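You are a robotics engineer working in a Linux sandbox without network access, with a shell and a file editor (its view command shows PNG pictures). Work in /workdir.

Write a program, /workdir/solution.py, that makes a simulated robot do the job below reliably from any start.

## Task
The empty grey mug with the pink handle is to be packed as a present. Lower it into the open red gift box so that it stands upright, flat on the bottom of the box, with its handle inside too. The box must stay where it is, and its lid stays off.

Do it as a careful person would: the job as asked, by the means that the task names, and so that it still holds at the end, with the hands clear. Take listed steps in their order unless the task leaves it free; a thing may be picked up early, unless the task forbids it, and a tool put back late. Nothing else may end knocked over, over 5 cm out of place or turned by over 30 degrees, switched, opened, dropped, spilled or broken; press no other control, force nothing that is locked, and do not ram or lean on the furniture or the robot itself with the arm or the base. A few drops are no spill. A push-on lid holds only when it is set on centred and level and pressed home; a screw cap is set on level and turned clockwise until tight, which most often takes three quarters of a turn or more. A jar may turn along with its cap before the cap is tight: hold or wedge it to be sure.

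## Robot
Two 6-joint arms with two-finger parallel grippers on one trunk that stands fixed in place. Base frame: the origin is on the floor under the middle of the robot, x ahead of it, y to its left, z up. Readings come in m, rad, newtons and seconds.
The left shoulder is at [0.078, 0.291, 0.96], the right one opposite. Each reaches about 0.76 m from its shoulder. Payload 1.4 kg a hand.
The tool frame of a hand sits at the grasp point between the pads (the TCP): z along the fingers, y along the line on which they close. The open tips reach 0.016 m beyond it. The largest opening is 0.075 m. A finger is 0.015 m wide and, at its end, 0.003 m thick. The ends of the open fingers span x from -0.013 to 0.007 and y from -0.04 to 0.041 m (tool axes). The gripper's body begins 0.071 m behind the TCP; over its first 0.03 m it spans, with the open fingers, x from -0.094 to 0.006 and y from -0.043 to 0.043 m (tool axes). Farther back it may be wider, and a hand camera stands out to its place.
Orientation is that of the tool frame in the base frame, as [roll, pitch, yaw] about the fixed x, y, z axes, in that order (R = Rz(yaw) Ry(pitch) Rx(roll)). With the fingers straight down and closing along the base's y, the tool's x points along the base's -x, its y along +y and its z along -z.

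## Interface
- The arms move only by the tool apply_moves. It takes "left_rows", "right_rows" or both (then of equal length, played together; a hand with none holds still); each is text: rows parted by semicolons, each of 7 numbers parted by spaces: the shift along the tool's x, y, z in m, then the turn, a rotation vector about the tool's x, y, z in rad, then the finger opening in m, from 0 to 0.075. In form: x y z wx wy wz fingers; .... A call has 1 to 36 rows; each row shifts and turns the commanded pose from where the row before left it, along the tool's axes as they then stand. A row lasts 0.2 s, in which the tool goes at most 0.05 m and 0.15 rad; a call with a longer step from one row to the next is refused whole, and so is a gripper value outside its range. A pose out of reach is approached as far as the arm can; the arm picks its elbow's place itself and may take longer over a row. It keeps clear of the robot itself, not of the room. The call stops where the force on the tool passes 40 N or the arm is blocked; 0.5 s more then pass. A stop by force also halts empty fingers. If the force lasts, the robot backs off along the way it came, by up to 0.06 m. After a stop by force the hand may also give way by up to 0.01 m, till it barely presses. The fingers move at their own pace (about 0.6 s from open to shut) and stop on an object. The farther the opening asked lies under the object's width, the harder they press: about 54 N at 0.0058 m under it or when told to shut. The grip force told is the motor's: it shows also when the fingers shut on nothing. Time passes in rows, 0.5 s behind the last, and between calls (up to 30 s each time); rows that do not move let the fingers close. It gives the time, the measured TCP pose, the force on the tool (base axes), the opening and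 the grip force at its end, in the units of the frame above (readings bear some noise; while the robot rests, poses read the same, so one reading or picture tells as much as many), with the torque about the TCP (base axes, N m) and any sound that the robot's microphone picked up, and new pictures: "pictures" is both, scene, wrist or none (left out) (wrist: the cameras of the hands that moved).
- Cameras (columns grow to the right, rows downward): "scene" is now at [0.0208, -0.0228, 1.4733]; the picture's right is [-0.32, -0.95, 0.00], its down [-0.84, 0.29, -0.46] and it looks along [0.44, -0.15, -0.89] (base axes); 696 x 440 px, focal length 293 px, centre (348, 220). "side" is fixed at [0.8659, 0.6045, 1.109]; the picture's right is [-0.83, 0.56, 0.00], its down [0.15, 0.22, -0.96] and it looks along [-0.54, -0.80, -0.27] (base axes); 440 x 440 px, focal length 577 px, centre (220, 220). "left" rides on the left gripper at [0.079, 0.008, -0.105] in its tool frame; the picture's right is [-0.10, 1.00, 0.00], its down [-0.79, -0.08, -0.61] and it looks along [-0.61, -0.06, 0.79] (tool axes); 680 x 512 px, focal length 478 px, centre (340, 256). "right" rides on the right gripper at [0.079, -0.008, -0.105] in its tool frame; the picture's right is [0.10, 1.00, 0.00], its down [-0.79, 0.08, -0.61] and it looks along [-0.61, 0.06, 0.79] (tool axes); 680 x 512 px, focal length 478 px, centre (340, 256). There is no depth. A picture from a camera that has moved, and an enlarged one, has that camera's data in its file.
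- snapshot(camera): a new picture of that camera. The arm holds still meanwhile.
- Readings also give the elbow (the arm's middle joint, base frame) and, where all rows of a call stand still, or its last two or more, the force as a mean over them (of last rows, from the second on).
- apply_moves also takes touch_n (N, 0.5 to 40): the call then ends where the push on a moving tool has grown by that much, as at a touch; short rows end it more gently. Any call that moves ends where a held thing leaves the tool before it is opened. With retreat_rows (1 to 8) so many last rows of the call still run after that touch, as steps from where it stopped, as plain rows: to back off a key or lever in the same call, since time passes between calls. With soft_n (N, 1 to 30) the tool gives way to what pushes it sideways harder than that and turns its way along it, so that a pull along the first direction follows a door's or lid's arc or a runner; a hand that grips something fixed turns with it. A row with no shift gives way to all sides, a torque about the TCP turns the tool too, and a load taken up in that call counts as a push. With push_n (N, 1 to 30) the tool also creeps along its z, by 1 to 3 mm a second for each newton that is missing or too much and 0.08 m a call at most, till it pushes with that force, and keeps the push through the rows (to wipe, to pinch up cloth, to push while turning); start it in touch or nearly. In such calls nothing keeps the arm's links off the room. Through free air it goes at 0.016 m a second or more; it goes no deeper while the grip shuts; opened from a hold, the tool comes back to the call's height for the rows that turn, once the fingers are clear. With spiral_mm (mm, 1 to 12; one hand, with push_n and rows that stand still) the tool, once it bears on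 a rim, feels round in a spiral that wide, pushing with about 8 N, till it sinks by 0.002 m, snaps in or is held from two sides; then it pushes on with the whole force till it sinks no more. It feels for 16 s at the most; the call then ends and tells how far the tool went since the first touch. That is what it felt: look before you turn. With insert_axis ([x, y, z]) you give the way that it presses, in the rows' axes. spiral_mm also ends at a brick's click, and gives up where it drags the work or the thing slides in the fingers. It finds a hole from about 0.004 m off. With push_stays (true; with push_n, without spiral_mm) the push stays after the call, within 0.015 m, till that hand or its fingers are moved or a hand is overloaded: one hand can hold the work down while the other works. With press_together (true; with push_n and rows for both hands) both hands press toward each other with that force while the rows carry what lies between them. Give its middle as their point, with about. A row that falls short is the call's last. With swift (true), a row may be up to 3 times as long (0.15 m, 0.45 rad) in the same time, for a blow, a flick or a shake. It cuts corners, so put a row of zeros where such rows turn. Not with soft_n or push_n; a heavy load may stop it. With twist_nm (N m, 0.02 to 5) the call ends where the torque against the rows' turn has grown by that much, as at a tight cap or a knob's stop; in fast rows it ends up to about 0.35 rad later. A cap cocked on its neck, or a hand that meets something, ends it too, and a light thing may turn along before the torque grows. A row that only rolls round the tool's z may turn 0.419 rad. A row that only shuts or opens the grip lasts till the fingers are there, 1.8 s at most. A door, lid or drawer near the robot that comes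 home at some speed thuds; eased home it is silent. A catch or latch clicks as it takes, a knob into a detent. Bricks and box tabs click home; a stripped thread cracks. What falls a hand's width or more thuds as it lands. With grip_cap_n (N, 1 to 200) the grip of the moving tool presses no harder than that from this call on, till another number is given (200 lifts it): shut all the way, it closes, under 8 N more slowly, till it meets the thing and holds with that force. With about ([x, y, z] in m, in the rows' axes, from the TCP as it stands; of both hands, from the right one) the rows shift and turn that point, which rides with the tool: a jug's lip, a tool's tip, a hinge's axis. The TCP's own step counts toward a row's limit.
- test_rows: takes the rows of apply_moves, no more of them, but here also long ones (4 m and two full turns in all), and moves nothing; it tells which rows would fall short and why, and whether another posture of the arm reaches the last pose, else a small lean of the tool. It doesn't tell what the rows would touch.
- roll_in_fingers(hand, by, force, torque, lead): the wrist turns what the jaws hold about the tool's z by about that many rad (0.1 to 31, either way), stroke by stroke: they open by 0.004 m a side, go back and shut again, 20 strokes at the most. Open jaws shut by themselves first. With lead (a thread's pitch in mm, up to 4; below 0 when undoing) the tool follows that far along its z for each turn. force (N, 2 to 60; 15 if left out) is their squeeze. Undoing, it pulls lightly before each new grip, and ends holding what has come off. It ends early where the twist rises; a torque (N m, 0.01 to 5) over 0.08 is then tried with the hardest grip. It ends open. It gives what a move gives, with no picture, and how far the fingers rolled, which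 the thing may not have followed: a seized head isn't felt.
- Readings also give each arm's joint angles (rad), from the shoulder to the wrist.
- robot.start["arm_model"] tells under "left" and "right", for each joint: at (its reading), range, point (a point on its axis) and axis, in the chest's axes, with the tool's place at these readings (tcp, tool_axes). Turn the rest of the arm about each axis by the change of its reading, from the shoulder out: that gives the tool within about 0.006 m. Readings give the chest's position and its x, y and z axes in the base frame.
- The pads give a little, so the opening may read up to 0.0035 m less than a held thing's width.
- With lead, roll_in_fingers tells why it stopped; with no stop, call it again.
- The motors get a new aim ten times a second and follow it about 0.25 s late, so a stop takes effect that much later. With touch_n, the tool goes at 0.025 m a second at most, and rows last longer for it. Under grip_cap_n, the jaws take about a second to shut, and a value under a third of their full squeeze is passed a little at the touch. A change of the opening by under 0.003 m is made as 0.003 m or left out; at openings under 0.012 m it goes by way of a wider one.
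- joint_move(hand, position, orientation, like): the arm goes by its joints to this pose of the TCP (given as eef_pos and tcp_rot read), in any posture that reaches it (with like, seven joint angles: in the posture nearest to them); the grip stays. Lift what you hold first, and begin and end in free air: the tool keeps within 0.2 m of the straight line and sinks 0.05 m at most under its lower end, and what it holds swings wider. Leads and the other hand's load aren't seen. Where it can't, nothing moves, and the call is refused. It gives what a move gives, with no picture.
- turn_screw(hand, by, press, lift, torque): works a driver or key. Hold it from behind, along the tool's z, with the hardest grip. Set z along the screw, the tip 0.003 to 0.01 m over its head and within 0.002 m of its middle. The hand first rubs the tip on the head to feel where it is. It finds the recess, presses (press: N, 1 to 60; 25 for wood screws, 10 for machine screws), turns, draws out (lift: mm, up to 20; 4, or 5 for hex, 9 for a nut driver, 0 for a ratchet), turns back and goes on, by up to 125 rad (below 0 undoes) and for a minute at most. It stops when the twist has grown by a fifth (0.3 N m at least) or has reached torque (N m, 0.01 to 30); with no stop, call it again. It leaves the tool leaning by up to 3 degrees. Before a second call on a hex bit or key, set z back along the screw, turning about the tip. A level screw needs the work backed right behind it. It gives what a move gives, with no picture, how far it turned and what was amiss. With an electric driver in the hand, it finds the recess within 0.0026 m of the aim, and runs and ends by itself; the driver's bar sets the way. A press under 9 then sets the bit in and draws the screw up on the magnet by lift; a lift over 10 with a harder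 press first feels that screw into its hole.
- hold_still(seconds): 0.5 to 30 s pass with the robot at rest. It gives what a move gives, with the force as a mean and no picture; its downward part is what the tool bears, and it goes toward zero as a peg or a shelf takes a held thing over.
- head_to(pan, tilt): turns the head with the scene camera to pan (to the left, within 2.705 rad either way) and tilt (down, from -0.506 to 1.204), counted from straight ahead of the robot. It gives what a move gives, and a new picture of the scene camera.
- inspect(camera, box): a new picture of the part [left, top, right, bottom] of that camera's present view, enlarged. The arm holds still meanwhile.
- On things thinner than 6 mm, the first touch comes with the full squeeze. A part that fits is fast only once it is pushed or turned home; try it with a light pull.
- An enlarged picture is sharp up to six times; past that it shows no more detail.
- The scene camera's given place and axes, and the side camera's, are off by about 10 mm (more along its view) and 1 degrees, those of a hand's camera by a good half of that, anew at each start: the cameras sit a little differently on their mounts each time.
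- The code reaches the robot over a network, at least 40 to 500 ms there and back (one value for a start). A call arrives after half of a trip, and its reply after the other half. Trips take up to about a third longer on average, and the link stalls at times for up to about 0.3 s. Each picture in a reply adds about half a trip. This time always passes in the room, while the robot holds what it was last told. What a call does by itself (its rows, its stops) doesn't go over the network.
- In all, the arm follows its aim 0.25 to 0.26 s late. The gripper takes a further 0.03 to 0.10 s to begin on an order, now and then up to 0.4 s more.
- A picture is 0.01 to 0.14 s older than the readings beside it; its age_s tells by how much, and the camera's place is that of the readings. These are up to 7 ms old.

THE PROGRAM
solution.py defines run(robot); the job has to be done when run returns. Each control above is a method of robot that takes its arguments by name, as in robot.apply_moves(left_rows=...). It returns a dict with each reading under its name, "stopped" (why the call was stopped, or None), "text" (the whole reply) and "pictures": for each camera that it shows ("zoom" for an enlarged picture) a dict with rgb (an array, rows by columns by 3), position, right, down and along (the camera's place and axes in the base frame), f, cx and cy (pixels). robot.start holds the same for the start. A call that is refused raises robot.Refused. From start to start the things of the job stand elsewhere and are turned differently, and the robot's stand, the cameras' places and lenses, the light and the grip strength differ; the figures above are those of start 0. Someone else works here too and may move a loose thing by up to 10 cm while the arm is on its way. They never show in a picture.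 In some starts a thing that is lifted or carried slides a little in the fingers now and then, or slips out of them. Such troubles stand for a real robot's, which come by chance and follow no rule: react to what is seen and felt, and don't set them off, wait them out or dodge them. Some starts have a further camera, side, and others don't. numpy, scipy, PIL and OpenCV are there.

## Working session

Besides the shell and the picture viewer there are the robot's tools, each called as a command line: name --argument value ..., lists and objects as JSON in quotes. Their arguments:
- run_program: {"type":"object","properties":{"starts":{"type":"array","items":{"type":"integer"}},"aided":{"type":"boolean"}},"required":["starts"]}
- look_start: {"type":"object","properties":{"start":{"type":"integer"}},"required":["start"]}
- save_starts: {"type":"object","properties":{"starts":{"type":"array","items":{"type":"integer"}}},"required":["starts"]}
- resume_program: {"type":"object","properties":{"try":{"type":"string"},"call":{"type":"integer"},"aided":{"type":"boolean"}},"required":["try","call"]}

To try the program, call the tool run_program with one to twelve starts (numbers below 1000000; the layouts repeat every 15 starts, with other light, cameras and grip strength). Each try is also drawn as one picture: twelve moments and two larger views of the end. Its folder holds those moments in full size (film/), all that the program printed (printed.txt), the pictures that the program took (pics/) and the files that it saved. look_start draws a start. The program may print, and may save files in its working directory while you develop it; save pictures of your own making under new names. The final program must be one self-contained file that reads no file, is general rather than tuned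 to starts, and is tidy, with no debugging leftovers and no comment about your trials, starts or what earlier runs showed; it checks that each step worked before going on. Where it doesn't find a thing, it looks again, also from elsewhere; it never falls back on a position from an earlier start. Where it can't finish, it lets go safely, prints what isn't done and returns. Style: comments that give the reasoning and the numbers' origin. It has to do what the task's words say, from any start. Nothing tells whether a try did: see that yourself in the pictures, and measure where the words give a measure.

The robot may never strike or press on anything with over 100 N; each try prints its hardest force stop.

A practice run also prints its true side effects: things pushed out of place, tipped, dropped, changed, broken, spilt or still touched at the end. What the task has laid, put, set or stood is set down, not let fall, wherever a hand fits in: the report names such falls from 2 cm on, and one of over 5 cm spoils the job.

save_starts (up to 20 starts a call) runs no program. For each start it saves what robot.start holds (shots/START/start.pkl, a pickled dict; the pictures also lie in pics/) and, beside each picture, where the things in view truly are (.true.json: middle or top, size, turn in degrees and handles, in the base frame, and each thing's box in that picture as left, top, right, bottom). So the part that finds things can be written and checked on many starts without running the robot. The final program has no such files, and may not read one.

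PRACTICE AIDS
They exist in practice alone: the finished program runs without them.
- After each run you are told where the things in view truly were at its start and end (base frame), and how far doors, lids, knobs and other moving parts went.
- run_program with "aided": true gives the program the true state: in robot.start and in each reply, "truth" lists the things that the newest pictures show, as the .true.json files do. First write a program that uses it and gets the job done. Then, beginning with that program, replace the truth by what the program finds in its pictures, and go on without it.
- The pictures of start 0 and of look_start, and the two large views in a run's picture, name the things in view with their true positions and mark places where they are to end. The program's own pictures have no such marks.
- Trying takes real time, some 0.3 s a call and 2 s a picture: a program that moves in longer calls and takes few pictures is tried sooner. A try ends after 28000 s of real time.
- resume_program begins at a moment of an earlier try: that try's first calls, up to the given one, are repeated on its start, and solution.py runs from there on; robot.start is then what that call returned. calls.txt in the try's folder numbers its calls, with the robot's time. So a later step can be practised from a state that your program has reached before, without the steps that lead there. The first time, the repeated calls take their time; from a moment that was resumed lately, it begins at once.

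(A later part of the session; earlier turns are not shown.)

```bash
cd /workdir && ./build.sh final && md5sum solution.py && wc -l src/*.py && cat src/10_head.py src/30_arm.py
```

```text
9b6c8d4138f9b7d3ec239914f788ae39  solution.py
   93 src/10_head.py
  548 src/20_vision.py
  180 src/30_arm.py
  212 src/40_plan.py
  402 src/50_job.py
 1435 total
"""Pack the grey mug into the open red gift box."""
import itertools

import cv2
import numpy as np
from scipy.interpolate import CubicSpline
from scipy.linalg import block_diag
from scipy.spatial import ConvexHull
from scipy.spatial.transform import Rotation

# ---------------------------------------------------------------------------
# Shapes, in m, measured on the things themselves.  The origin of mug and box is
# the middle of the foot, z is up, and the mug's handle points along its x.
# ---------------------------------------------------------------------------
TABLE_Z = 0.75                      # the table's top; the head camera's height is fitted to it
MUG_H, MUG_R, MUG_BORE = 0.100, 0.0403, 0.0363
MUG_RIM = [(MUG_R, 0.0987), (0.0383, MUG_H), (MUG_BORE, 0.0987)]     # its section (radius, z)
MUG_FOOT = [(0.0393, 0.0037), (0.0355, 0.0)]                        # that of the foot's bevel
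HANDLE_PATH = [(0.042, 0.0855), (0.055, 0.0878), (0.0665, 0.0775), (0.0725, 0.056),
               (0.068, 0.0335), (0.056, 0.023), (0.042, 0.018)]  # the tube's middle (x, z)
HANDLE_TUBE = 0.0056                # the tube's radius
BOX_H, BOX_OUT = 0.0962, 0.0645     # height and half width of the red outside
BOX_LINING = 0.0639                 # half width of the white lining at the rim
BOX_ROOM, BOX_FLOOR = 0.062, 0.004  # half width of the free room, height of its floor

UP = np.array([0.0, 0.0, 1.0])
DEG = np.pi / 180
FIXED = 1e-6                        # the doubt of what a fit must leave alone


def turn(vector):
    return Rotation.from_rotvec(vector).as_matrix()


def turn_vector(R):
    return Rotation.from_matrix(R).as_rotvec()


def unit(v):
    return v / np.maximum(np.linalg.norm(v, axis=-1, keepdims=True), 1e-12)


def level(v):
    return unit(v * (1, 1, 0))


def heading(angle):
    """The level unit vector(s) at this angle from x."""
    return np.stack([np.cos(angle), np.sin(angle), np.zeros_like(angle, float)], -1)


def wrap(angle):
    return (angle + np.pi) % (2 * np.pi) - np.pi


class Pose:
    """A place p and axes R (as columns)."""

    def __init__(self, p, R):
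        self.p, self.R = np.array(p, float), np.array(R, float)

    def __matmul__(self, other):
        return Pose(self.p + self.R @ other.p, self.R @ other.R)

    def inv(self):
        return Pose(-self.p @ self.R, self.R.T)

    def outward(self, points):
        return self.p + np.asarray(points) @ self.R.T

    def inward(self, points):
        return (np.asarray(points) - self.p) @ self.R

    def shifted(self, by):
        return Pose(self.p + by, self.R)

    def turned(self, vector, about):
        R = turn(vector)
        return Pose(about + R @ (self.p - about), R @ self.R)

    @property
    def yaw(self):
        return np.arctan2(self.R[1, 0], self.R[0, 0])

    @property
    def lean(self):
        return np.arccos(np.clip(self.R[2, 2], -1, 1))


def upright(p, yaw):
    return Pose(p, turn(yaw * UP))


# ---------------------------------------------------------------------------
# The arms.  All goals are true poses, in the frame that the head camera sets;
# each arm keeps how its true pose differs from its reading.
# ---------------------------------------------------------------------------
OPEN = 0.075
POINTING_DOWN = np.diag([-1.0, 1.0, -1.0])
JOINT_STIFFNESS = (80.0, 80.0, 10.0)    # N m/rad of shoulder, elbow and wrist, from their sag under a load


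class Trouble(Exception):
    """A step did not work as planned."""


def tool_axes(azimuth, tilt):
    """Fingers `tilt` from straight down towards `azimuth`, closing level across that way."""
    return turn(azimuth * UP) @ turn((0, -tilt, 0)) @ POINTING_DOWN


def between(a, b, share):
    return Pose(a.p + share * (b.p - a.p), turn(share * turn_vector(b.R @ a.R.T)) @ a.R)


class Link:
    """The robot, with its newest readings."""

    def __init__(self, robot):
        self.robot, self.now = robot, dict(robot.start)

    def call(self, name, **arguments):
        try:
            reply = getattr(self.robot, name)(**arguments)
        except self.robot.Refused as refusal:
            raise Trouble("%s was refused (%s)" % (name, refusal))
        self.now.update(reply)
        return reply

    def picture(self, camera):
        return Picture(self.call("snapshot", camera=camera)["pictures"][camera])


class Arm:
    def __init__(self, link, side):
        self.link, self.side = link, side
        self.sign = 1 if side == "left" else -1
        self.opening = OPEN
        self.mount = None               # the camera in the tool frame
        self.forget()
        start = link.robot.start
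        model = start["arm_model"][side]
        base, shoulder, _, elbow, wrist, swivel, roll = np.array(model["point"]) + start["chest position"]
        tool = Pose(np.add(model["tcp"], start["chest position"]), np.array(model["tool_axes"]).T)
        self.base = np.r_[base[:2], shoulder[2]]
        self.shoulder_out = np.linalg.norm(shoulder - self.base)
        self.upper, self.fore = np.linalg.norm(elbow - shoulder), np.linalg.norm(wrist - elbow)
        # The last two axes cross in one point, which lies in the arm's upright plane.
        axes = np.array(model["axis"][5:7]).T
        cross = swivel + axes[:, 0] * np.linalg.lstsq(axes, roll - swivel, rcond=None)[0][0]
        self.cross, self.neck = tool.inward(cross), np.linalg.norm(cross - wrist)

    def reading(self):
        now = self.link.now
        return Pose(now[self.side + "_eef_pos"],
                    Rotation.from_euler("xyz", now[self.side + "_tcp_rot"]).as_matrix())

    def pose(self):
        return self.reading() @ self.error

    def width(self):
        return self.link.now[self.side + "_grip_width"]

    def joints_at(self, reading):
        """Shoulder and wrist joint for this tool pose, and the unit vector along the neck."""
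        cross = reading.outward(self.cross)
        out = level(cross - self.base)
        neck = unit(out * (out @ reading.R[:, 2]) + UP * reading.R[2, 2])
        return self.base + self.shoulder_out * out, cross - self.neck * neck, neck

    def spare_reach(self, pose):
        """How far (m) the arm could stretch beyond this pose; below zero if it can't get there."""
        shoulder, wrist, neck = self.joints_at(pose @ self.error.inv())
        span = np.linalg.norm(wrist - shoulder)
        spare = self.upper + self.fore - span
        if spare > 0:
            fold = np.arccos(np.clip((span ** 2 + self.fore ** 2 - self.upper ** 2) / (2 * span * self.fore), -1, 1))
            forearm = np.arcsin((wrist[2] - shoulder[2]) / span) - fold
            bend = forearm - np.arctan2(neck[2], neck @ level(wrist - self.base))
            if bend > 86 * DEG:             # the wrist's stop is at 102 degrees, and near it the arm shakes
                return -0.01
        return spare

    def screens(self, girth=0.022):
        """What this arm hides from the other cameras, with links of this half width."""
        shoulder, wrist, _ = self.joints_at(self.reading())
        elbow, joint = np.array(self.link.now[self.side + "_elbow"]), block(*[(-girth, girth)] * 3)
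        links = [solid(np.vstack([joint + end, joint + elbow])) for end in (wrist, shoulder)]
        return [(self.pose(), hand_solids(self.width()) + [solid(STALK), solid(HOUSING)]),
                (upright(np.zeros(3), 0), links)]

    def rows(self, goals, step, opening):
        """Rows from where the tool is read to be through these goals, in straight lines."""
        rows, here = [], self.reading()
        for goal in goals:
            goal = goal @ self.error.inv()
            swing = turn_vector(here.R.T @ goal.R)
            count = int(max(np.linalg.norm(goal.p - here.p) / step, np.linalg.norm(swing) / (3 * step))) + 1
            for i in range(count):
                shift = (goal.p - here.p) / count @ between(here, goal, i / count).R
                rows.append(" ".join("%.5f" % v for v in (*shift, *swing / count, opening)))
            here = goal
        return rows

    def play(self, rows, feeling=False):
        for i in range(0, len(rows), 36):
            stopped = self.link.call("apply_moves", **{self.side + "_rows": "; ".join(rows[i:i + 36])})["stopped"]
            if stopped and not (feeling and "force" in stopped):
                raise Trouble("the %s arm was stopped (%s)" % (self.side, stopped))

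    def move(self, *goals, step=0.035, feeling=False):
        """Go through the goals, `step` m a row.  While `feeling` for a touch, a stop by force is no trouble."""
        self.play(self.rows(goals, step, self.opening), feeling)

    def settle(self, goal, within=0.002, tries=3):
        """The soft joints come to rest some mm off: make up for that."""
        for _ in range(tries):
            here = self.pose()
            if np.linalg.norm(goal.p - here.p) < within and np.linalg.norm(turn_vector(goal.R @ here.R.T)) < DEG:
                break
            self.move(goal, step=0.01)

    def braced(self, goal, weight, at):
        """The goal to ask for so that the arm ends at `goal` while it takes up `weight` (N,
        below zero to give it off) that hangs at the point `at`."""
        shoulder, wrist, _ = self.joints_at(self.reading())
        axis = np.cross(level(wrist - self.base), UP)
        shift, swing = np.zeros(3), np.zeros(3)
        for joint, stiffness in zip((shoulder, self.link.now[self.side + "_elbow"], wrist), JOINT_STIFFNESS):
            bend = axis * (np.cross(at - joint, weight * UP) @ axis) / stiffness
            shift, swing = shift + np.cross(bend, goal.p - joint), swing + bend
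        return Pose(goal.p + shift, turn(swing) @ goal.R)

    def grip(self, opening):
        self.opening = opening
        self.play(["0 0 0 0 0 0 %.4f" % opening] * 3)

    def measure_mount(self):
        """The dark fingers vanish against anything dark: then turn to another background."""
        parked, fits = self.pose(), []
        for swing in (0, 0.4, -0.3):
            if swing:
                self.move(parked.turned(self.sign * swing * UP, parked.p))
            picture = self.link.picture(self.side)
            fits.append(find_mount(picture, self.reading().inv() @ picture.told, self.width()))
            if fits[-1][0] > 0.85:
                break
        self.mount = max(fits, key=lambda found: found[0])[1]

    def camera(self, doubts, screens):
        """A new picture of the hand's camera, expected where the hand is believed to be."""
        picture = self.link.picture(self.side)
        return Camera(self.pose() @ self.mount, doubts, [picture], screens,
                      own=(self.mount.inv(), hand_solids(self.width())))

    def learn(self, seen, in_hand):
        """Something that rides at `in_hand` was seen at `seen`: that tells where the hand is."""
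        self.error = self.reading().inv() @ seen @ in_hand.inv()

    def forget(self):
        self.error = Pose(np.zeros(3), np.eye(3))       # true pose = reading @ error

    def azimuth_to(self, point):
        return np.arctan2(point[1] - self.base[1], point[0] - self.base[0])

    def park(self, wider=0.0):
        """Beside the head camera's view of the table, with the light floor behind the open fingers."""
        goal = Pose((0.23 - 0.6 * wider, self.sign * (0.45 + wider), 1.0), tool_axes(self.sign * 1.45, 0))
        if np.linalg.norm(self.pose().p - goal.p) > 0.04:
            self.opening = OPEN
            self.move(goal)
```

```bash
cd /workdir && cat src/40_plan.py
```

```text
# ---------------------------------------------------------------------------
# Planning.  The mug is wider than the hand opens, so it is pinched by its wall.
# The arms reach it only with the hand tilted; the fingers then close across the
# arm's direction, on the mug's left or right side, which also leaves the hand
# above the box.  How the hand is turned at each end sets the handle into a
# corner of the box, the only place where it has room to spare.
# ---------------------------------------------------------------------------
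FINGER_TIP = np.array([0.0065, 0, 0.017])       # the lowest point of a tilted pad
APPROACH_OPENING = 0.045            # 20 mm of play on each side of the wall
RELEASE_OPENING = 0.020             # 5 mm a side more than a pinch reads
CARRY_HEIGHT = BOX_H + 0.036        # of the mug's foot: clears the box after a slide in the fingers
LOW_HEIGHT = 0.025                  # of the foot, while the mug is only moved across the table
TILTS = np.arange(20, 69, 4) * DEG  # beyond that the palm comes down to the box's rim
SWINGS = np.arange(-32, 33, 4) * DEG            # of the hand, away from its arm's own direction
NO_WAY = 1000.0                     # the cost of what can't be done


def grip_on(side, tilt):
    """The tool's pose on a mug whose x is the hand's azimuth; `side` is 1 on its left."""
    # The pad spans a chord of the wall.  Deeper than this, the chord is so long that the
    # pinch wedges itself loose; and it pushes the mug unless its middle is abreast of the axis.
    depth = np.interp(tilt / DEG, (36, 52, 68), (0.030, 0.023, 0.017))
    ahead = (depth * np.tan(tilt) - 0.012 * np.cos(tilt) + 0.001) / 2
    R = tool_axes(0, tilt)
    return Pose((ahead, side * MUG_BORE, MUG_H - depth) - R @ FINGER_TIP, R)


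def hand_azimuth(tool):
    pointing = tool.R[:, 2] - tool.R[:, 0]          # at any tilt, one of the two points ahead
    return np.arctan2(pointing[1], pointing[0])


def finger_points(opening):
    """The backs of both fingers along their two edges, in the tool frame."""
    behind = np.linspace(-0.017, 0.05, 14)
    thickness = np.interp(behind, (-0.017, 0.0097, 0.0217, 0.05), (0.002, 0.0067, 0.012, 0.025))
    far_edge = np.interp(behind, (-0.017, -0.0078, 0.0097, 0.05), (-0.004, -0.0131, -0.0245, -0.06))
    return np.vstack([np.c_[x, side * (opening / 2 + thickness), -behind]
                      for x in (np.full(14, 0.0075), far_edge) for side in (-1, 1)])


# The lowest parts of a tilted hand behind its fingers: the camera and the palm's front edge.
HAND_POINTS = np.vstack([block((0.076, 0.089, 0.102), (-0.022, 0, 0.022), (-0.135, -0.109)),
                         block((0.012,), (-0.05, -0.025, 0, 0.025, 0.05), (-0.055, -0.095))])
HANDLE_POINTS = handle_line(np.linspace(0, 6, 19))[0]
MUG_POINTS = np.vstack([MUG_R * heading(np.arange(0, 360, 7.5) * DEG)]
                       + [HANDLE_POINTS + HANDLE_TUBE * heading(a * DEG) for a in range(-90, 91, 45)])


def gap_to_box(points, box):
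    """How far the nearest of these points stays from the outside of the box."""
    local = box.inward(points)
    return np.maximum(abs(local[:, :2]).max(1) - BOX_OUT, local[:, 2] - BOX_H).min()


def lowered_points(held):
    """All that goes below the box's rim, in the frame of a mug held at `held`."""
    fingers = held.inward(finger_points(RELEASE_OPENING))
    return np.vstack([MUG_POINTS, fingers[fingers[:, 2] < BOX_H - BOX_FLOOR + 0.005]])


def seat(box, yaw, points):
    """Where a mug with this yaw stands best in the box, and the play it then has each way."""
    flat = (points @ turn((yaw - box.yaw) * UP).T)[:, :2]
    low, high = flat.min(0), flat.max(0)
    return upright(box.outward(np.r_[-(low + high) / 2, BOX_FLOOR]), yaw), BOX_ROOM - (high - low).max() / 2


def shortfall(value, least, ample):
    """The cost of a margin: none from `ample` on, 10 at `least`, no way under that."""
    return NO_WAY if value < least else 10 * max(0.0, (ample - value) / (ample - least)) ** 2


def reach_cost(arm, tool, lift, least):
    return shortfall(min(arm.spare_reach(tool), arm.spare_reach(tool.shifted(lift * UP))), least, 0.045)


def swing_cost(swing):
    """Turned sideways, the camera behind the hand comes near whatever stands beside."""
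    return (swing / (20 * DEG)) ** 2


def best_seat(arm, held, box, lift=CARRY_HEIGHT, least_spare=0.015):
    """The cheapest way to stand a mug held like this in the box: (cost, the mug's pose)."""
    points = lowered_points(held)
    straight = arm.azimuth_to(box.p) - hand_azimuth(held.inv())
    best = (NO_WAY, None)
    for swing in SWINGS:
        mug, play = seat(box, straight + swing, points)
        cost = swing_cost(swing) + 2 * shortfall(play, 0.005, 0.014)
        if cost < best[0]:
            tool = mug @ held.inv()
            cost += (reach_cost(arm, tool, lift, least_spare)
                     + shortfall(gap_to_box(tool.outward(HAND_POINTS), box), 0.008, 0.02))
            if cost < best[0]:
                best = (cost, mug)
    return best


def grasps(arms, mug, box, lift):
    """All ways to take the mug and raise it by `lift`, cheapest first: (cost, arm, held)."""
    found, fingers = [], finger_points(APPROACH_OPENING)
    for arm, side, tilt, swing in itertools.product(arms, (-1, 1), TILTS, SWINGS):
        tool = upright(mug.p, arm.azimuth_to(mug.p) + swing) @ grip_on(side, tilt)
        # A steep hand pinches deeper and keeps its camera high; one on the mug's outer
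        # side hides less from the head.
        cost = (swing_cost(swing) + (max(tilt - 36 * DEG, 0) / (9 * DEG)) ** 2 + (side != arm.sign)
                + reach_cost(arm, tool, lift, 0.015))
        if cost < NO_WAY:
            held = tool.inv() @ mug
            to_handle = np.linalg.norm(held.outward(HANDLE_POINTS)[:, None] - fingers, axis=2).min()
            hand = tool.outward(np.vstack([fingers, HAND_POINTS]))
            cost += shortfall(to_handle - HANDLE_TUBE, 0.008, 0.018) + shortfall(gap_to_box(hand, box), 0.008, 0.025)
            if cost < NO_WAY:
                found.append((cost, arm, held))
    return sorted(found, key=lambda way: way[0])


def best_packing(arms, mug, box):
    """The cheapest way to take the mug and stand it in the box: (cost, arm, held)."""
    best = (NO_WAY, None, None)
    for cost, arm, held in grasps(arms, mug, box, CARRY_HEIGHT):
        if cost >= best[0]:
            break
        cost += best_seat(arm, held, box)[0]
        if cost < best[0]:
            best = (cost, arm, held)
    return best


def staging_places(arms, mug, box, table):
    """Free places for the mug, the best first: within easy reach of the arm nearest the box."""
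    packer = min(arms, key=lambda arm: np.linalg.norm(arm.base - box.p))
    places = table.free_places(mug.p)
    # Within 0.52 m the arm reaches with ease; within 0.18 m of the box the hand has little room.
    cost = (np.maximum(np.linalg.norm((places - packer.base)[:, :2], axis=1), 0.52)
            + 2 * np.maximum(0.18 - np.linalg.norm(places - box.p, axis=1), 0)
            + 0.15 * np.linalg.norm(places - mug.p, axis=1))
    return places[np.argsort(cost)]


def best_staging(arms, mug, box, table):
    """The cheapest way to stand the mug somewhere else and pack it from there:
    (cost of both, arm, held, the mug's new pose)."""
    best, tried = (NO_WAY, None, None, None), []
    takes = grasps(arms, mug, box, LOW_HEIGHT)
    for place in staging_places(arms, mug, box, table):
        if len(tried) == 5 or any(np.linalg.norm(place - other) < 0.035 for other in tried):
            continue
        tried.append(place)
        for swing in (0, -20 * DEG, 20 * DEG):
            moves = []
            for cost, arm, held in takes[:40]:
                staged = upright(place, arm.azimuth_to(place) + swing - hand_azimuth(held.inv()))
                moves.append((cost + swing_cost(swing) + reach_cost(arm, staged @ held.inv(), LOW_HEIGHT, 0.015)
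                              + passing_cost(held, mug, staged, box), arm, held, staged))
            cost, arm, held, staged = min(moves, key=lambda move: move[0], default=best)
            if 0.5 * cost < best[0] and cost < NO_WAY:      # half: a low carry asks less of the grip
                cost = 0.5 * cost + best_packing(arms, staged, box)[0]
                if cost < best[0]:
                    best = (cost, arm, held, staged)
    return best


def passing_cost(held, start, end, box):
    """For how near mug and hand come to the box on a low way between these poses of the mug."""
    points = np.vstack([MUG_POINTS, held.inward(np.vstack([finger_points(RELEASE_OPENING), HAND_POINTS]))])
    gap = min(gap_to_box(between(start, end, share).outward(points), box) for share in (0.25, 0.5, 0.75, 1))
    return shortfall(gap, 0.012, 0.03)


def rising_place(arm, held, mug, box, table):
    """Where the mug is best raised to go over the box's rim; up to there it is carried low.
    Held off its middle, a mug that slips swings towards the pinch and lands about its own
    radius that way, so that side needs room too: 5 cm to the box, the table's edge and all else."""
    aside, options = MUG_R * level(held.inv().p), []
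    for place in [mug.p, *table.free_places(mug.p)]:
        pose = upright(place, mug.yaw + arm.azimuth_to(place) - arm.azimuth_to(mug.p))
        gaps = np.array([gap_to_box(pose.outward(np.vstack([MUG_POINTS, MUG_POINTS + aside])), box),
                         table.room_at(pose.outward(aside)) - MUG_R])
        cost = (np.linalg.norm(place - box.p) + 0.4 * np.linalg.norm(place - mug.p)     # the high and the low way
                + 3 * np.maximum(0.05 - gaps, 0).sum())
        options.append((cost, pose))
    spare = min(arm.spare_reach(mug @ held.inv()), 0.04)
    for _, pose in sorted(options, key=lambda option: option[0]):
        tool = pose @ held.inv()
        if (min(arm.spare_reach(tool), arm.spare_reach(tool.shifted(CARRY_HEIGHT * UP))) >= spare - 0.005
                and passing_cost(held, mug, pose, box) <= max(3, passing_cost(held, mug, mug, box))):
            return pose
    return mug


def lookout(arm, target, head):
    """Where this arm holds its camera to see the target from as far beside the head as it can,
    or None."""
    best, heads_view = (0, None), unit(target - head)
    # Look through the middle of the open fingers, 15 mm past their tips.
    gap = unit(np.array([0.0, 0.0, 0.032]) - arm.mount.p)
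    ahead = tool_axes(0, 0) @ gap
    for azimuth, slope, distance in itertools.product(np.arange(-120, 121, 6) * DEG, np.arange(16, 41, 8) * DEG,
                                                      np.arange(0.4, 0.8, 0.04)):
        R = tool_axes(azimuth, 90 * DEG - slope - np.arctan2(ahead[0], -ahead[2]))
        view = R @ gap
        tool = Pose(target - distance * view - R @ arm.mount.p, R)
        merit = np.linalg.norm(np.cross(view, heads_view)) / distance
        if (merit > best[0] and arm.sign * np.cross(view, heads_view)[2] > 0
                and abs(wrap(azimuth - arm.azimuth_to(tool.p))) < 70 * DEG
                and tool.p[2] > TABLE_Z + 0.21 and 0.025 < arm.spare_reach(tool) < 0.3):
            best = (merit, tool)
    return best[1]
```

```bash
cd /workdir && cat src/50_job.py
```

```text
# ---------------------------------------------------------------------------
# The job.
# ---------------------------------------------------------------------------
MUG_WEIGHT = 3.4                    # N, from the force readings with and without it
HEAD_VIEWS = [(-0.1, 0.87, 0.0), (-0.5, 0.8, 0.1), (0.35, 0.8, 0.1)]     # pan, tilt, arms wider by
COMFORTABLE = 14.0                  # a plan up to this cost is carried out as it is
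ROUNDS = 12
# Heights of the foot over the box's floor at which the mug is measured and centred again.
CHECK_HEIGHTS = (BOX_H + 0.02, BOX_H + 0.002, 0.06, 0.022)
# How the mug may have swung in the fingers, the least first.
LEANS = [np.zeros(3)] + [ring * 5 * DEG * heading(k * 60 * DEG / ring) for ring in (1, 2, 3) for k in range(6 * ring)]


def still(thing):
    """The thing as something to measure a camera by."""
    return Body(thing, doubt(FIXED, FIXED), thing.marks, thing.solids)


def find_camera(camera, thing, reach):
    """Put a hand's camera where it sees the thing as its picture shows it, which may be `reach` m
    beside where it is expected.  Returns how well it fits."""
    middle, metres, radians = thing.outward(thing.middle), camera.doubt[0], camera.doubt[3]

    def seeds():
        lock_on(camera, thing, camera, reach, along_sight(
            camera, thing, np.linspace(-3, 3, 9) * metres, np.linspace(-1.5, 1.5, 5) * radians))
        yield
        # Locking on leaves the direction from which the thing is seen as it was.
        locked = camera.pose()
        for orbit in np.vstack([k * radians * heading(np.arange(4) * 90 * DEG) for k in (0.75, 1.5)]):
            camera.put(locked.turned(locked.R @ orbit, middle))
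            yield

    return best_fit([camera], [thing], seeds(), np.minimum(NARROWING, reach / 4))


def find_held(cameras, mug, box):
    """Put the held mug where the cameras see it: near where the hand should have it, or else
    up to 3 cm away and swung in the fingers.  Returns how well it fits."""
    def seeds():
        for reach, leans, tries in ((0.009, LEANS[:7], 3), (0.03, LEANS, 5)):
            body = Body(mug.expected, mug.doubt, body_marks, [MUG_SOLID])
            for pose in likely_poses(cameras, body, reach, leans, [box])[:tries]:
                body.put(pose)
                fit(cameras, [box, body], NARROWING[2:6])
                yaw, pink = handle_yaw(cameras, body, [box], 36 * DEG)
                mug.put(body @ upright(np.zeros(3), yaw if pink > 3 else 0.0))
                yield
            mug.doubt = mug.doubt * 3

    return best_fit(cameras, [box, mug], seeds(), NARROWING[2:])


class Job:
    def __init__(self, robot):
        self.link = Link(robot)
        self.arms = [Arm(self.link, side) for side in ("left", "right")]
        self.eye = self.wide = None     # the head camera's fitted pose and its whole view
        self.box = self.mug = None
        self.arm = self.held = None     # the arm at work and the mug's pose in its hand
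        self.holding = False
        self.stagings = self.returns = 0    # moves across the table so far; attempts to put the mug back
        self.watcher = None             # the other arm, while its camera looks on

    # --- the head camera ---------------------------------------------------
    def zoom(self, point, radius):
        middle = self.wide.project(self.eye, point)
        half = radius * self.wide.f / np.linalg.norm(point - self.eye.p)
        low = np.clip(middle - half, 0, self.wide.size - 20)
        high = np.clip(middle + half, low + 20, self.wide.size)
        reply = self.link.call("inspect", camera="scene", box=[int(v) for v in (*low, *high)])
        return Picture(reply["pictures"]["zoom"])

    def head(self, *pictures, doubts=doubt(FIXED, FIXED), **masking):
        return Camera(self.eye, doubts, pictures, [s for arm in self.arms for s in arm.screens(**masking)])

    def look_at_both(self, mug):
        return self.zoom((mug.p + self.box.p) / 2 + 0.05 * UP, np.linalg.norm(mug.p - self.box.p) / 2 + 0.1)

    def check_unmoved(self, picture, name, thing, other):
        """Someone may have moved the thing since the survey.  Only what the arms can't hide counts."""
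        share, count = agreement(self.head(picture, girth=0.055), thing, [other])
        if share < 0.35 and count > 40:
            raise Trouble("the %s is no longer where it was" % name)

    def find_box(self):
        """The box and an enlarged picture of it, or None twice."""
        known = [self.box.pose()] if self.box else []
        for guess in known + box_guesses(self.eye, self.wide, TABLE_Z):
            camera = self.head(self.zoom(guess.p + 0.05 * UP, 0.13))
            box = box_body(guess, [0.03, 0.03, 0.015, 0.02, 0.02, 0.3])
            lock_on(camera, box, box, 0.02)
            fit([camera], [box], (0.01, 0.008) + NARROWING)
            share, count = agreement(camera, box)
            if share > 0.65 and count > 60:
                return box, camera.pictures[0]
        return None, None

    def find_mug(self, box, box_picture):
        """The mug, in the box or on the table, and an enlarged picture of it, or None twice."""
        for guess in [None] + mug_guesses(self.eye, self.wide, TABLE_Z):
            camera = self.head(box_picture if guess is None else self.zoom(guess.p + 0.05 * UP, 0.1))
            mug = Body(guess or box.shifted(BOX_FLOOR * UP), [0.03, 0.03, 0.015, 0.02, 0.02, FIXED],
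                       body_marks, [MUG_SOLID])
            lock_on(camera, mug, mug, 0.03, others=[box])
            fit([camera], [mug, still(box)], (0.006,) + NARROWING)
            share, count = agreement(camera, mug, [box])
            if share > 0.7 and count > 75:
                yaw, pink = handle_yaw([camera], mug, [box])
                if pink > 1 or guess is None:       # the pen pot has the mug's size, but no handle
                    return mug_body(mug @ upright(np.zeros(3), yaw), mug.doubt), camera.pictures[0]
        return None, None

    def survey(self):
        """Find box and mug, with the arms out of the way.  That both stand level also
        corrects the head camera's told pose, which is good to 10 mm and a degree."""
        for pan, tilt, wider in HEAD_VIEWS:
            for arm in self.arms:
                arm.park(wider)
                if arm.mount is None:
                    arm.measure_mount()
            self.wide = Picture(self.link.call("head_to", pan=pan, tilt=tilt)["pictures"]["scene"])
            self.eye = self.wide.told
            box, box_picture = self.find_box()
            mug, mug_picture = self.find_mug(box, box_picture) if box else (None, None)
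            if mug:
                break
        else:
            raise Trouble("I can't find the mug standing upright" if box else "I can't find the box")
        inside = abs(box.inward(mug.p)[:2]).max() < BOX_OUT + MUG_R - 0.01
        box.expected, box.doubt = upright(np.r_[box.p[:2], TABLE_Z], box.yaw), standing(0.05, 0.0005, 0.5)
        mug.expected = upright(np.r_[mug.p[:2], TABLE_Z + inside * BOX_FLOOR], mug.yaw)
        mug.doubt = [0.05, 0.05, 0.01, 0.1, 0.1, 0.5] if inside else standing(0.05, 0.0005, 0.5)
        camera = self.head(*{id(p): p for p in (box_picture, mug_picture)}.values(), doubts=doubt(0.01, DEG))
        fit([camera], [box, mug])
        self.eye, self.box, self.mug = camera.pose(), box, mug

    def packed(self):
        """Does the mug stand upright on the box's floor?  One camera tells its height to 7 mm.
        The handle is then inside too: caught on the rim, it tips the mug or holds it 40 mm up."""
        mug = self.box.inv() @ self.mug
        return mug.lean < 4 * DEG and mug.p[2] < BOX_FLOOR + 0.015 and abs(mug.p[:2]).max() < BOX_ROOM - MUG_R + 0.008

    # --- taking the mug ----------------------------------------------------
    def locate_hand(self, reach, doubts, pivot=None):
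        """Find the hand from the standing mug in its camera.  Tells whether that worked."""
        camera = self.arm.camera(doubts, [(self.box, BOX_SOLIDS), (self.mug, [HANDLE_SOLID])])
        camera.pivot = pivot
        if find_camera(camera, Body(self.mug, doubt(FIXED, FIXED), body_marks), reach) < 0.72:
            return False
        self.arm.learn(camera.pose(), self.arm.mount)
        return True

    def approach(self, over):
        """Come near this pose over the mug's wall, and find out where the hand really is."""
        arm, back, across = self.arm, -heading(hand_azimuth(over)), over.R[:, 1]
        # The camera has to see the rim as an oval, so from 35 mm above it and not looking up.
        dip = max(np.arccos(-over.R[2, 2]) - 56 * DEG, 4 * DEG)
        close_by = over.turned(dip * across, over.p).shifted(0.025 * level(self.mug.p - over.p) + 0.02 * back)
        close_by = close_by.shifted(max(self.mug.p[2] + MUG_H + 0.035 - (close_by @ arm.mount).p[2], 0) * UP)
        stand_off = close_by.shifted(0.09 * back + 0.022 * UP)
        arm.move(stand_off.shifted(0.06 * UP), stand_off)
        picture = self.look_at_both(self.mug)
        self.check_unmoved(picture, "mug", self.mug, self.box)
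        self.check_unmoved(picture, "box", self.box, self.mug)
        # The readings can be 35 mm and 7 degrees off, enough to lose the mug from the picture's edge.
        if not self.locate_hand(0.05, doubt(0.015, 4 * DEG)):
            arm.move(stand_off.turned(14 * DEG * across, stand_off.p))
            if not self.locate_hand(0.06, doubt(0.015, 5 * DEG)):
                arm.forget()
                raise Trouble("the hand's camera doesn't find the mug")
            arm.move(stand_off)
            self.locate_hand(0.03, doubt(0.008, 2 * DEG))
        # A round mug looks the same from all sides: the hand may still be turned about the
        # spot where it saw the mug.  That shows once it has moved.
        spot = arm.pose().inward(self.mug.p + MUG_H * UP)
        arm.move(stand_off, close_by, step=0.02)
        if not self.locate_hand(0.02, [0.002] * 3 + [0.5 * DEG, 0.5 * DEG, 4 * DEG], arm.pose().outward(spot)):
            raise Trouble("the mug is no longer under the hand")

    def take(self, arm, held):
        self.arm, self.held, arm.opening = arm, held, APPROACH_OPENING
        grasp = self.mug @ held.inv()
        over = grasp.shifted((self.mug.p + (MUG_H + 0.022) * UP - grasp.outward(FINGER_TIP)) * UP)
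        self.approach(over)
        arm.settle(over)
        arm.move(grasp, step=0.01)
        arm.settle(grasp)
        if np.linalg.norm(arm.pose().p - grasp.p) > 0.006:
            raise Trouble("the fingers don't get down over the mug's wall")
        arm.grip(0.0)
        for higher in (0.002, 0.004):
            if arm.width() > 0.0096:    # the pads sit askew or too deep, and would work loose
                arm.grip(RELEASE_OPENING)
                arm.settle(grasp.shifted(higher * UP), within=0.0015)
                arm.grip(0.0)
        self.held, self.holding, self.returns = arm.pose().inv() @ self.mug, True, 0
        self.check_grip()

    def check_grip(self):
        if not 0.002 < self.arm.width() < 0.016:    # flat pads on the curved 4 mm wall read 4 to 12 mm
            raise Trouble("the fingers don't hold the mug's wall")

    def in_hand(self):
        return self.arm.pose() @ self.held

    def lift(self):
        """Off the table: without bracing, the weight would bend the arm and drag the mug by 2 cm."""
        arm = self.arm
        arm.move(arm.braced(arm.pose().shifted(0.025 * UP), MUG_WEIGHT, self.in_hand().p), step=0.008)

    def carry(self, mug):
        """Up to this pose's height, then across.  The arm is never sent down first: its
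        joints would then rest on their friction and sink by up to 2 cm on the way."""
        for _ in range(4):
            short = mug.p[2] - self.in_hand().p[2]
            if short > 0.003:
                self.arm.move(self.arm.pose().shifted(short * UP), step=0.015)
            self.check_grip()
            if mug.p[2] - self.in_hand().p[2] < 0.005:
                break
        else:
            raise Trouble("the arm doesn't get the mug high enough")
        self.arm.move(mug.shifted(max(self.in_hand().p[2] - mug.p[2], 0) * UP) @ self.held.inv(), step=0.018)
        self.check_grip()

    # --- watching the held mug ---------------------------------------------
    def post_watcher(self):
        """The head can't tell near from far to a few mm; the free hand's camera, from the side, can."""
        watcher = next(arm for arm in self.arms if arm is not self.arm)
        post = lookout(watcher, self.box.p + 0.11 * UP, self.eye.p)
        if post is None:
            return
        self.watcher = watcher
        for reach in (0.1, 0.02):       # the first look shows how far off the hand points
            watcher.move(post)
            camera = watcher.camera(doubt(0.015, 4 * DEG), self.arm.screens() + [(self.in_hand(), [MUG_SOLID])])
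            if find_camera(camera, still(self.box), reach) < 0.65:
                watcher.forget()
                raise Trouble("the free hand's camera doesn't find the box")
            watcher.learn(camera.pose(), watcher.mount)

    def watch(self):
        """Measure the held mug and the box, and from the mug, where the hand is."""
        mug = mug_body(self.in_hand(), doubt(0.006, 3 * DEG))
        box = box_body(self.box, standing(0.005, FIXED, 2 * DEG))
        cameras = [self.head(self.look_at_both(mug))]
        if self.watcher:
            cameras.append(self.watcher.camera(doubt(0.003, 0.5 * DEG), self.arm.screens()))
        if find_held(cameras, mug, box) < 0.55:
            raise Trouble("I can't see the mug in the hand")
        self.check_unmoved(cameras[0].pictures[0], "box", box, mug)
        # The hand's camera has told how the hand is turned, so a turn of the mug is a swing
        # in the fingers; a shift of the pinched spot is put down to the arm.
        hand = Pose(mug.outward(self.held.inv().p), self.arm.pose().R)
        self.box, self.held = box, hand.inv() @ mug
        self.arm.learn(mug, self.held)

    # --- setting it down ---------------------------------------------------
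    def steer(self, mug):
        """Bring the held mug to this pose, up or down in short steps that each mend the last."""
        arm, goal, stalls = self.arm, mug @ self.held.inv(), 0
        while abs(above := arm.pose().p[2] - goal.p[2]) > 0.012:
            arm.move(goal.shifted((above - np.copysign(0.012, above)) * UP), step=0.006)
            stalls = stalls + 1 if abs(arm.pose().p[2] - goal.p[2]) > abs(above) - 0.003 else 0
            if stalls > 3:                          # friction accounts for 25 mm of lost travel at most
                raise Trouble("something is in the mug's way")
        arm.settle(goal, within=0.0015, tries=4)
        self.check_grip()

    def set_down(self, mug, highest):
        """Feel for the ground, which is `highest` over this pose at most, hand the weight over
        to it, and let go."""
        arm, goal, stalls = self.arm, mug @ self.held.inv(), 0
        for _ in range(40):
            height = arm.pose().p[2] - goal.p[2]
            arm.move(goal.shifted((height - 0.005) * UP), step=0.005, feeling=True)
            stalls = stalls + 1 if arm.pose().p[2] - goal.p[2] > height - 0.0015 else 0
            if stalls >= (2 if height < 0.008 else 7):
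                break
        else:
            raise Trouble("I feel no ground under the mug")
        if height > highest:
            raise Trouble("something stops the mug on its way down")
        # Two stalled steps have given off a third of the weight; with most of the rest
        # off too, the arm doesn't spring up when the fingers open.
        rest = goal.shifted((arm.pose().p[2] - goal.p[2]) * UP)
        arm.move(arm.braced(rest, -0.5 * MUG_WEIGHT, mug.p), step=0.005)
        self.let_go()

    def let_go(self):
        self.arm.grip(RELEASE_OPENING)
        self.holding = False
        self.arm.move(self.arm.pose().shifted(0.06 * UP), step=0.01)

    def choose_yaw(self, lift):
        cost, mug = best_seat(self.arm, self.held, self.box, lift, least_spare=0.004)
        if cost >= NO_WAY:
            raise Trouble("held like this, the mug doesn't go into the box")
        return mug.yaw

    def pack(self, arm, held, table):
        self.take(arm, held)
        yaw = self.choose_yaw(CARRY_HEIGHT)
        goal = seat(self.box, yaw, lowered_points(self.held))[0]
        beside = rising_place(arm, self.held, self.mug, self.box, table)
        self.lift()
        if np.linalg.norm(beside.p - self.mug.p) > 0.02:
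            self.carry(beside.shifted(LOW_HEIGHT * UP))
        self.carry(goal.shifted((CARRY_HEIGHT - BOX_FLOOR) * UP))
        self.post_watcher()
        self.watch()
        yaw = self.choose_yaw(CHECK_HEIGHTS[0])
        for height in CHECK_HEIGHTS:
            for _ in range(4):
                goal, play = seat(self.box, yaw, lowered_points(self.held))
                self.steer(goal.shifted(height * UP))
                self.watch()
                mug, points = self.box.inv() @ self.in_hand(), lowered_points(self.held)
                if (BOX_ROOM - abs(mug.outward(points)[:, :2]).max() > min(0.008, 0.6 * play)
                        and mug.lean < 3 * DEG):
                    break
            else:
                raise Trouble("the mug won't stay centred over the box")
        self.set_down(seat(self.box, yaw, points)[0], 0.015)

    def stage(self, arm, held, staged):
        """Stand the mug where it can be packed from."""
        self.take(arm, held)
        self.lift()
        self.carry(staged.shifted(LOW_HEIGHT * UP))
        self.set_down(staged, 0.035)
        self.stagings += 1

    # --- all together ------------------------------------------------------
    def put_back(self):
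        """Stand the mug where it was taken from or, if that fails thrice, on what is under it."""
        here, self.returns = self.in_hand(), self.returns + 1
        below = upright(np.r_[here.p[:2], TABLE_Z], here.yaw)
        if self.returns > 3:
            return self.set_down(below, np.inf)
        if np.linalg.norm((here.p - self.mug.p)[:2]) > 0.02:
            height = LOW_HEIGHT
            if passing_cost(self.held, self.mug, below, self.box) >= NO_WAY:
                height = CARRY_HEIGHT
                if here.p[2] < TABLE_Z + BOX_H:
                    self.steer(here.shifted((TABLE_Z + BOX_H - here.p[2]) * UP))
            self.carry(self.mug.shifted(max(height, self.in_hand().p[2] - TABLE_Z + 0.01) * UP))
        if self.in_hand().p[2] > self.mug.p[2] + 0.03:
            self.steer(self.mug.shifted(0.02 * UP))
        self.set_down(self.mug, np.inf)

    def withdraw(self):
        """Both hands empty, then up, back and away from the things."""
        if self.watcher:
            self.watcher.park()
            self.watcher = None
        if self.holding and self.arm.width() > 0.002:
            self.put_back()
        if self.arm:
            self.holding, self.arm.opening = False, max(self.arm.opening, RELEASE_OPENING)
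            hand = self.arm.pose()
            clear = hand.shifted(max(TABLE_Z + MUG_H + 0.045 - hand.p[2], 0) * UP)
            self.arm.move(clear, step=0.01)
            self.arm.move(clear.shifted(-0.1 * level(hand.p - self.arm.base) + 0.06 * UP))
            self.arm.park()
            self.arm = None

    def advance(self):
        """Pack the mug or, if that would stretch the arm or cramp the hand, move it to a better place."""
        cost, arm, held = best_packing(self.arms, self.mug, self.box)
        table = TableMap(self.head(self.zoom(self.mug.p, TableMap.SPAN)), self.mug, self.box)
        if cost > COMFORTABLE:
            staged_cost, *staging = best_staging(self.arms, self.mug, self.box, table)
            if staged_cost + 3 + 8 * self.stagings < min(cost, NO_WAY):     # each move must pay better
                return self.stage(*staging)
        if cost >= NO_WAY:
            raise Trouble("neither arm can take the mug and reach the box with it")
        self.pack(arm, held, table)


def run(robot):
    job, reasons, home = Job(robot), ["it doesn't stand in the box"], None
    for rounds_left in range(ROUNDS, -1, -1):
        try:
            job.withdraw()
            job.survey()
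            home = home or job.box.pose()
            if job.packed():
                print("Done: the mug stands in the box, handle inside, and the hands are clear.")
                shift = np.linalg.norm(job.box.p - home.p)
                if shift > 0.015:       # two surveys differ by up to half of that
                    print("But the box is %.0f mm from where it stood at first." % (1000 * shift))
                return
            if rounds_left:
                job.advance()
        except Trouble as trouble:
            reasons.append(str(trouble))
            if job.arm is None and reasons[-3:] == [reasons[-1]] * 3:     # with nothing touched, nothing will change
                break
            print("Starting over: %s." % trouble)
    print("Not done: the mug is not packed (%s)." % reasons[-1])
```

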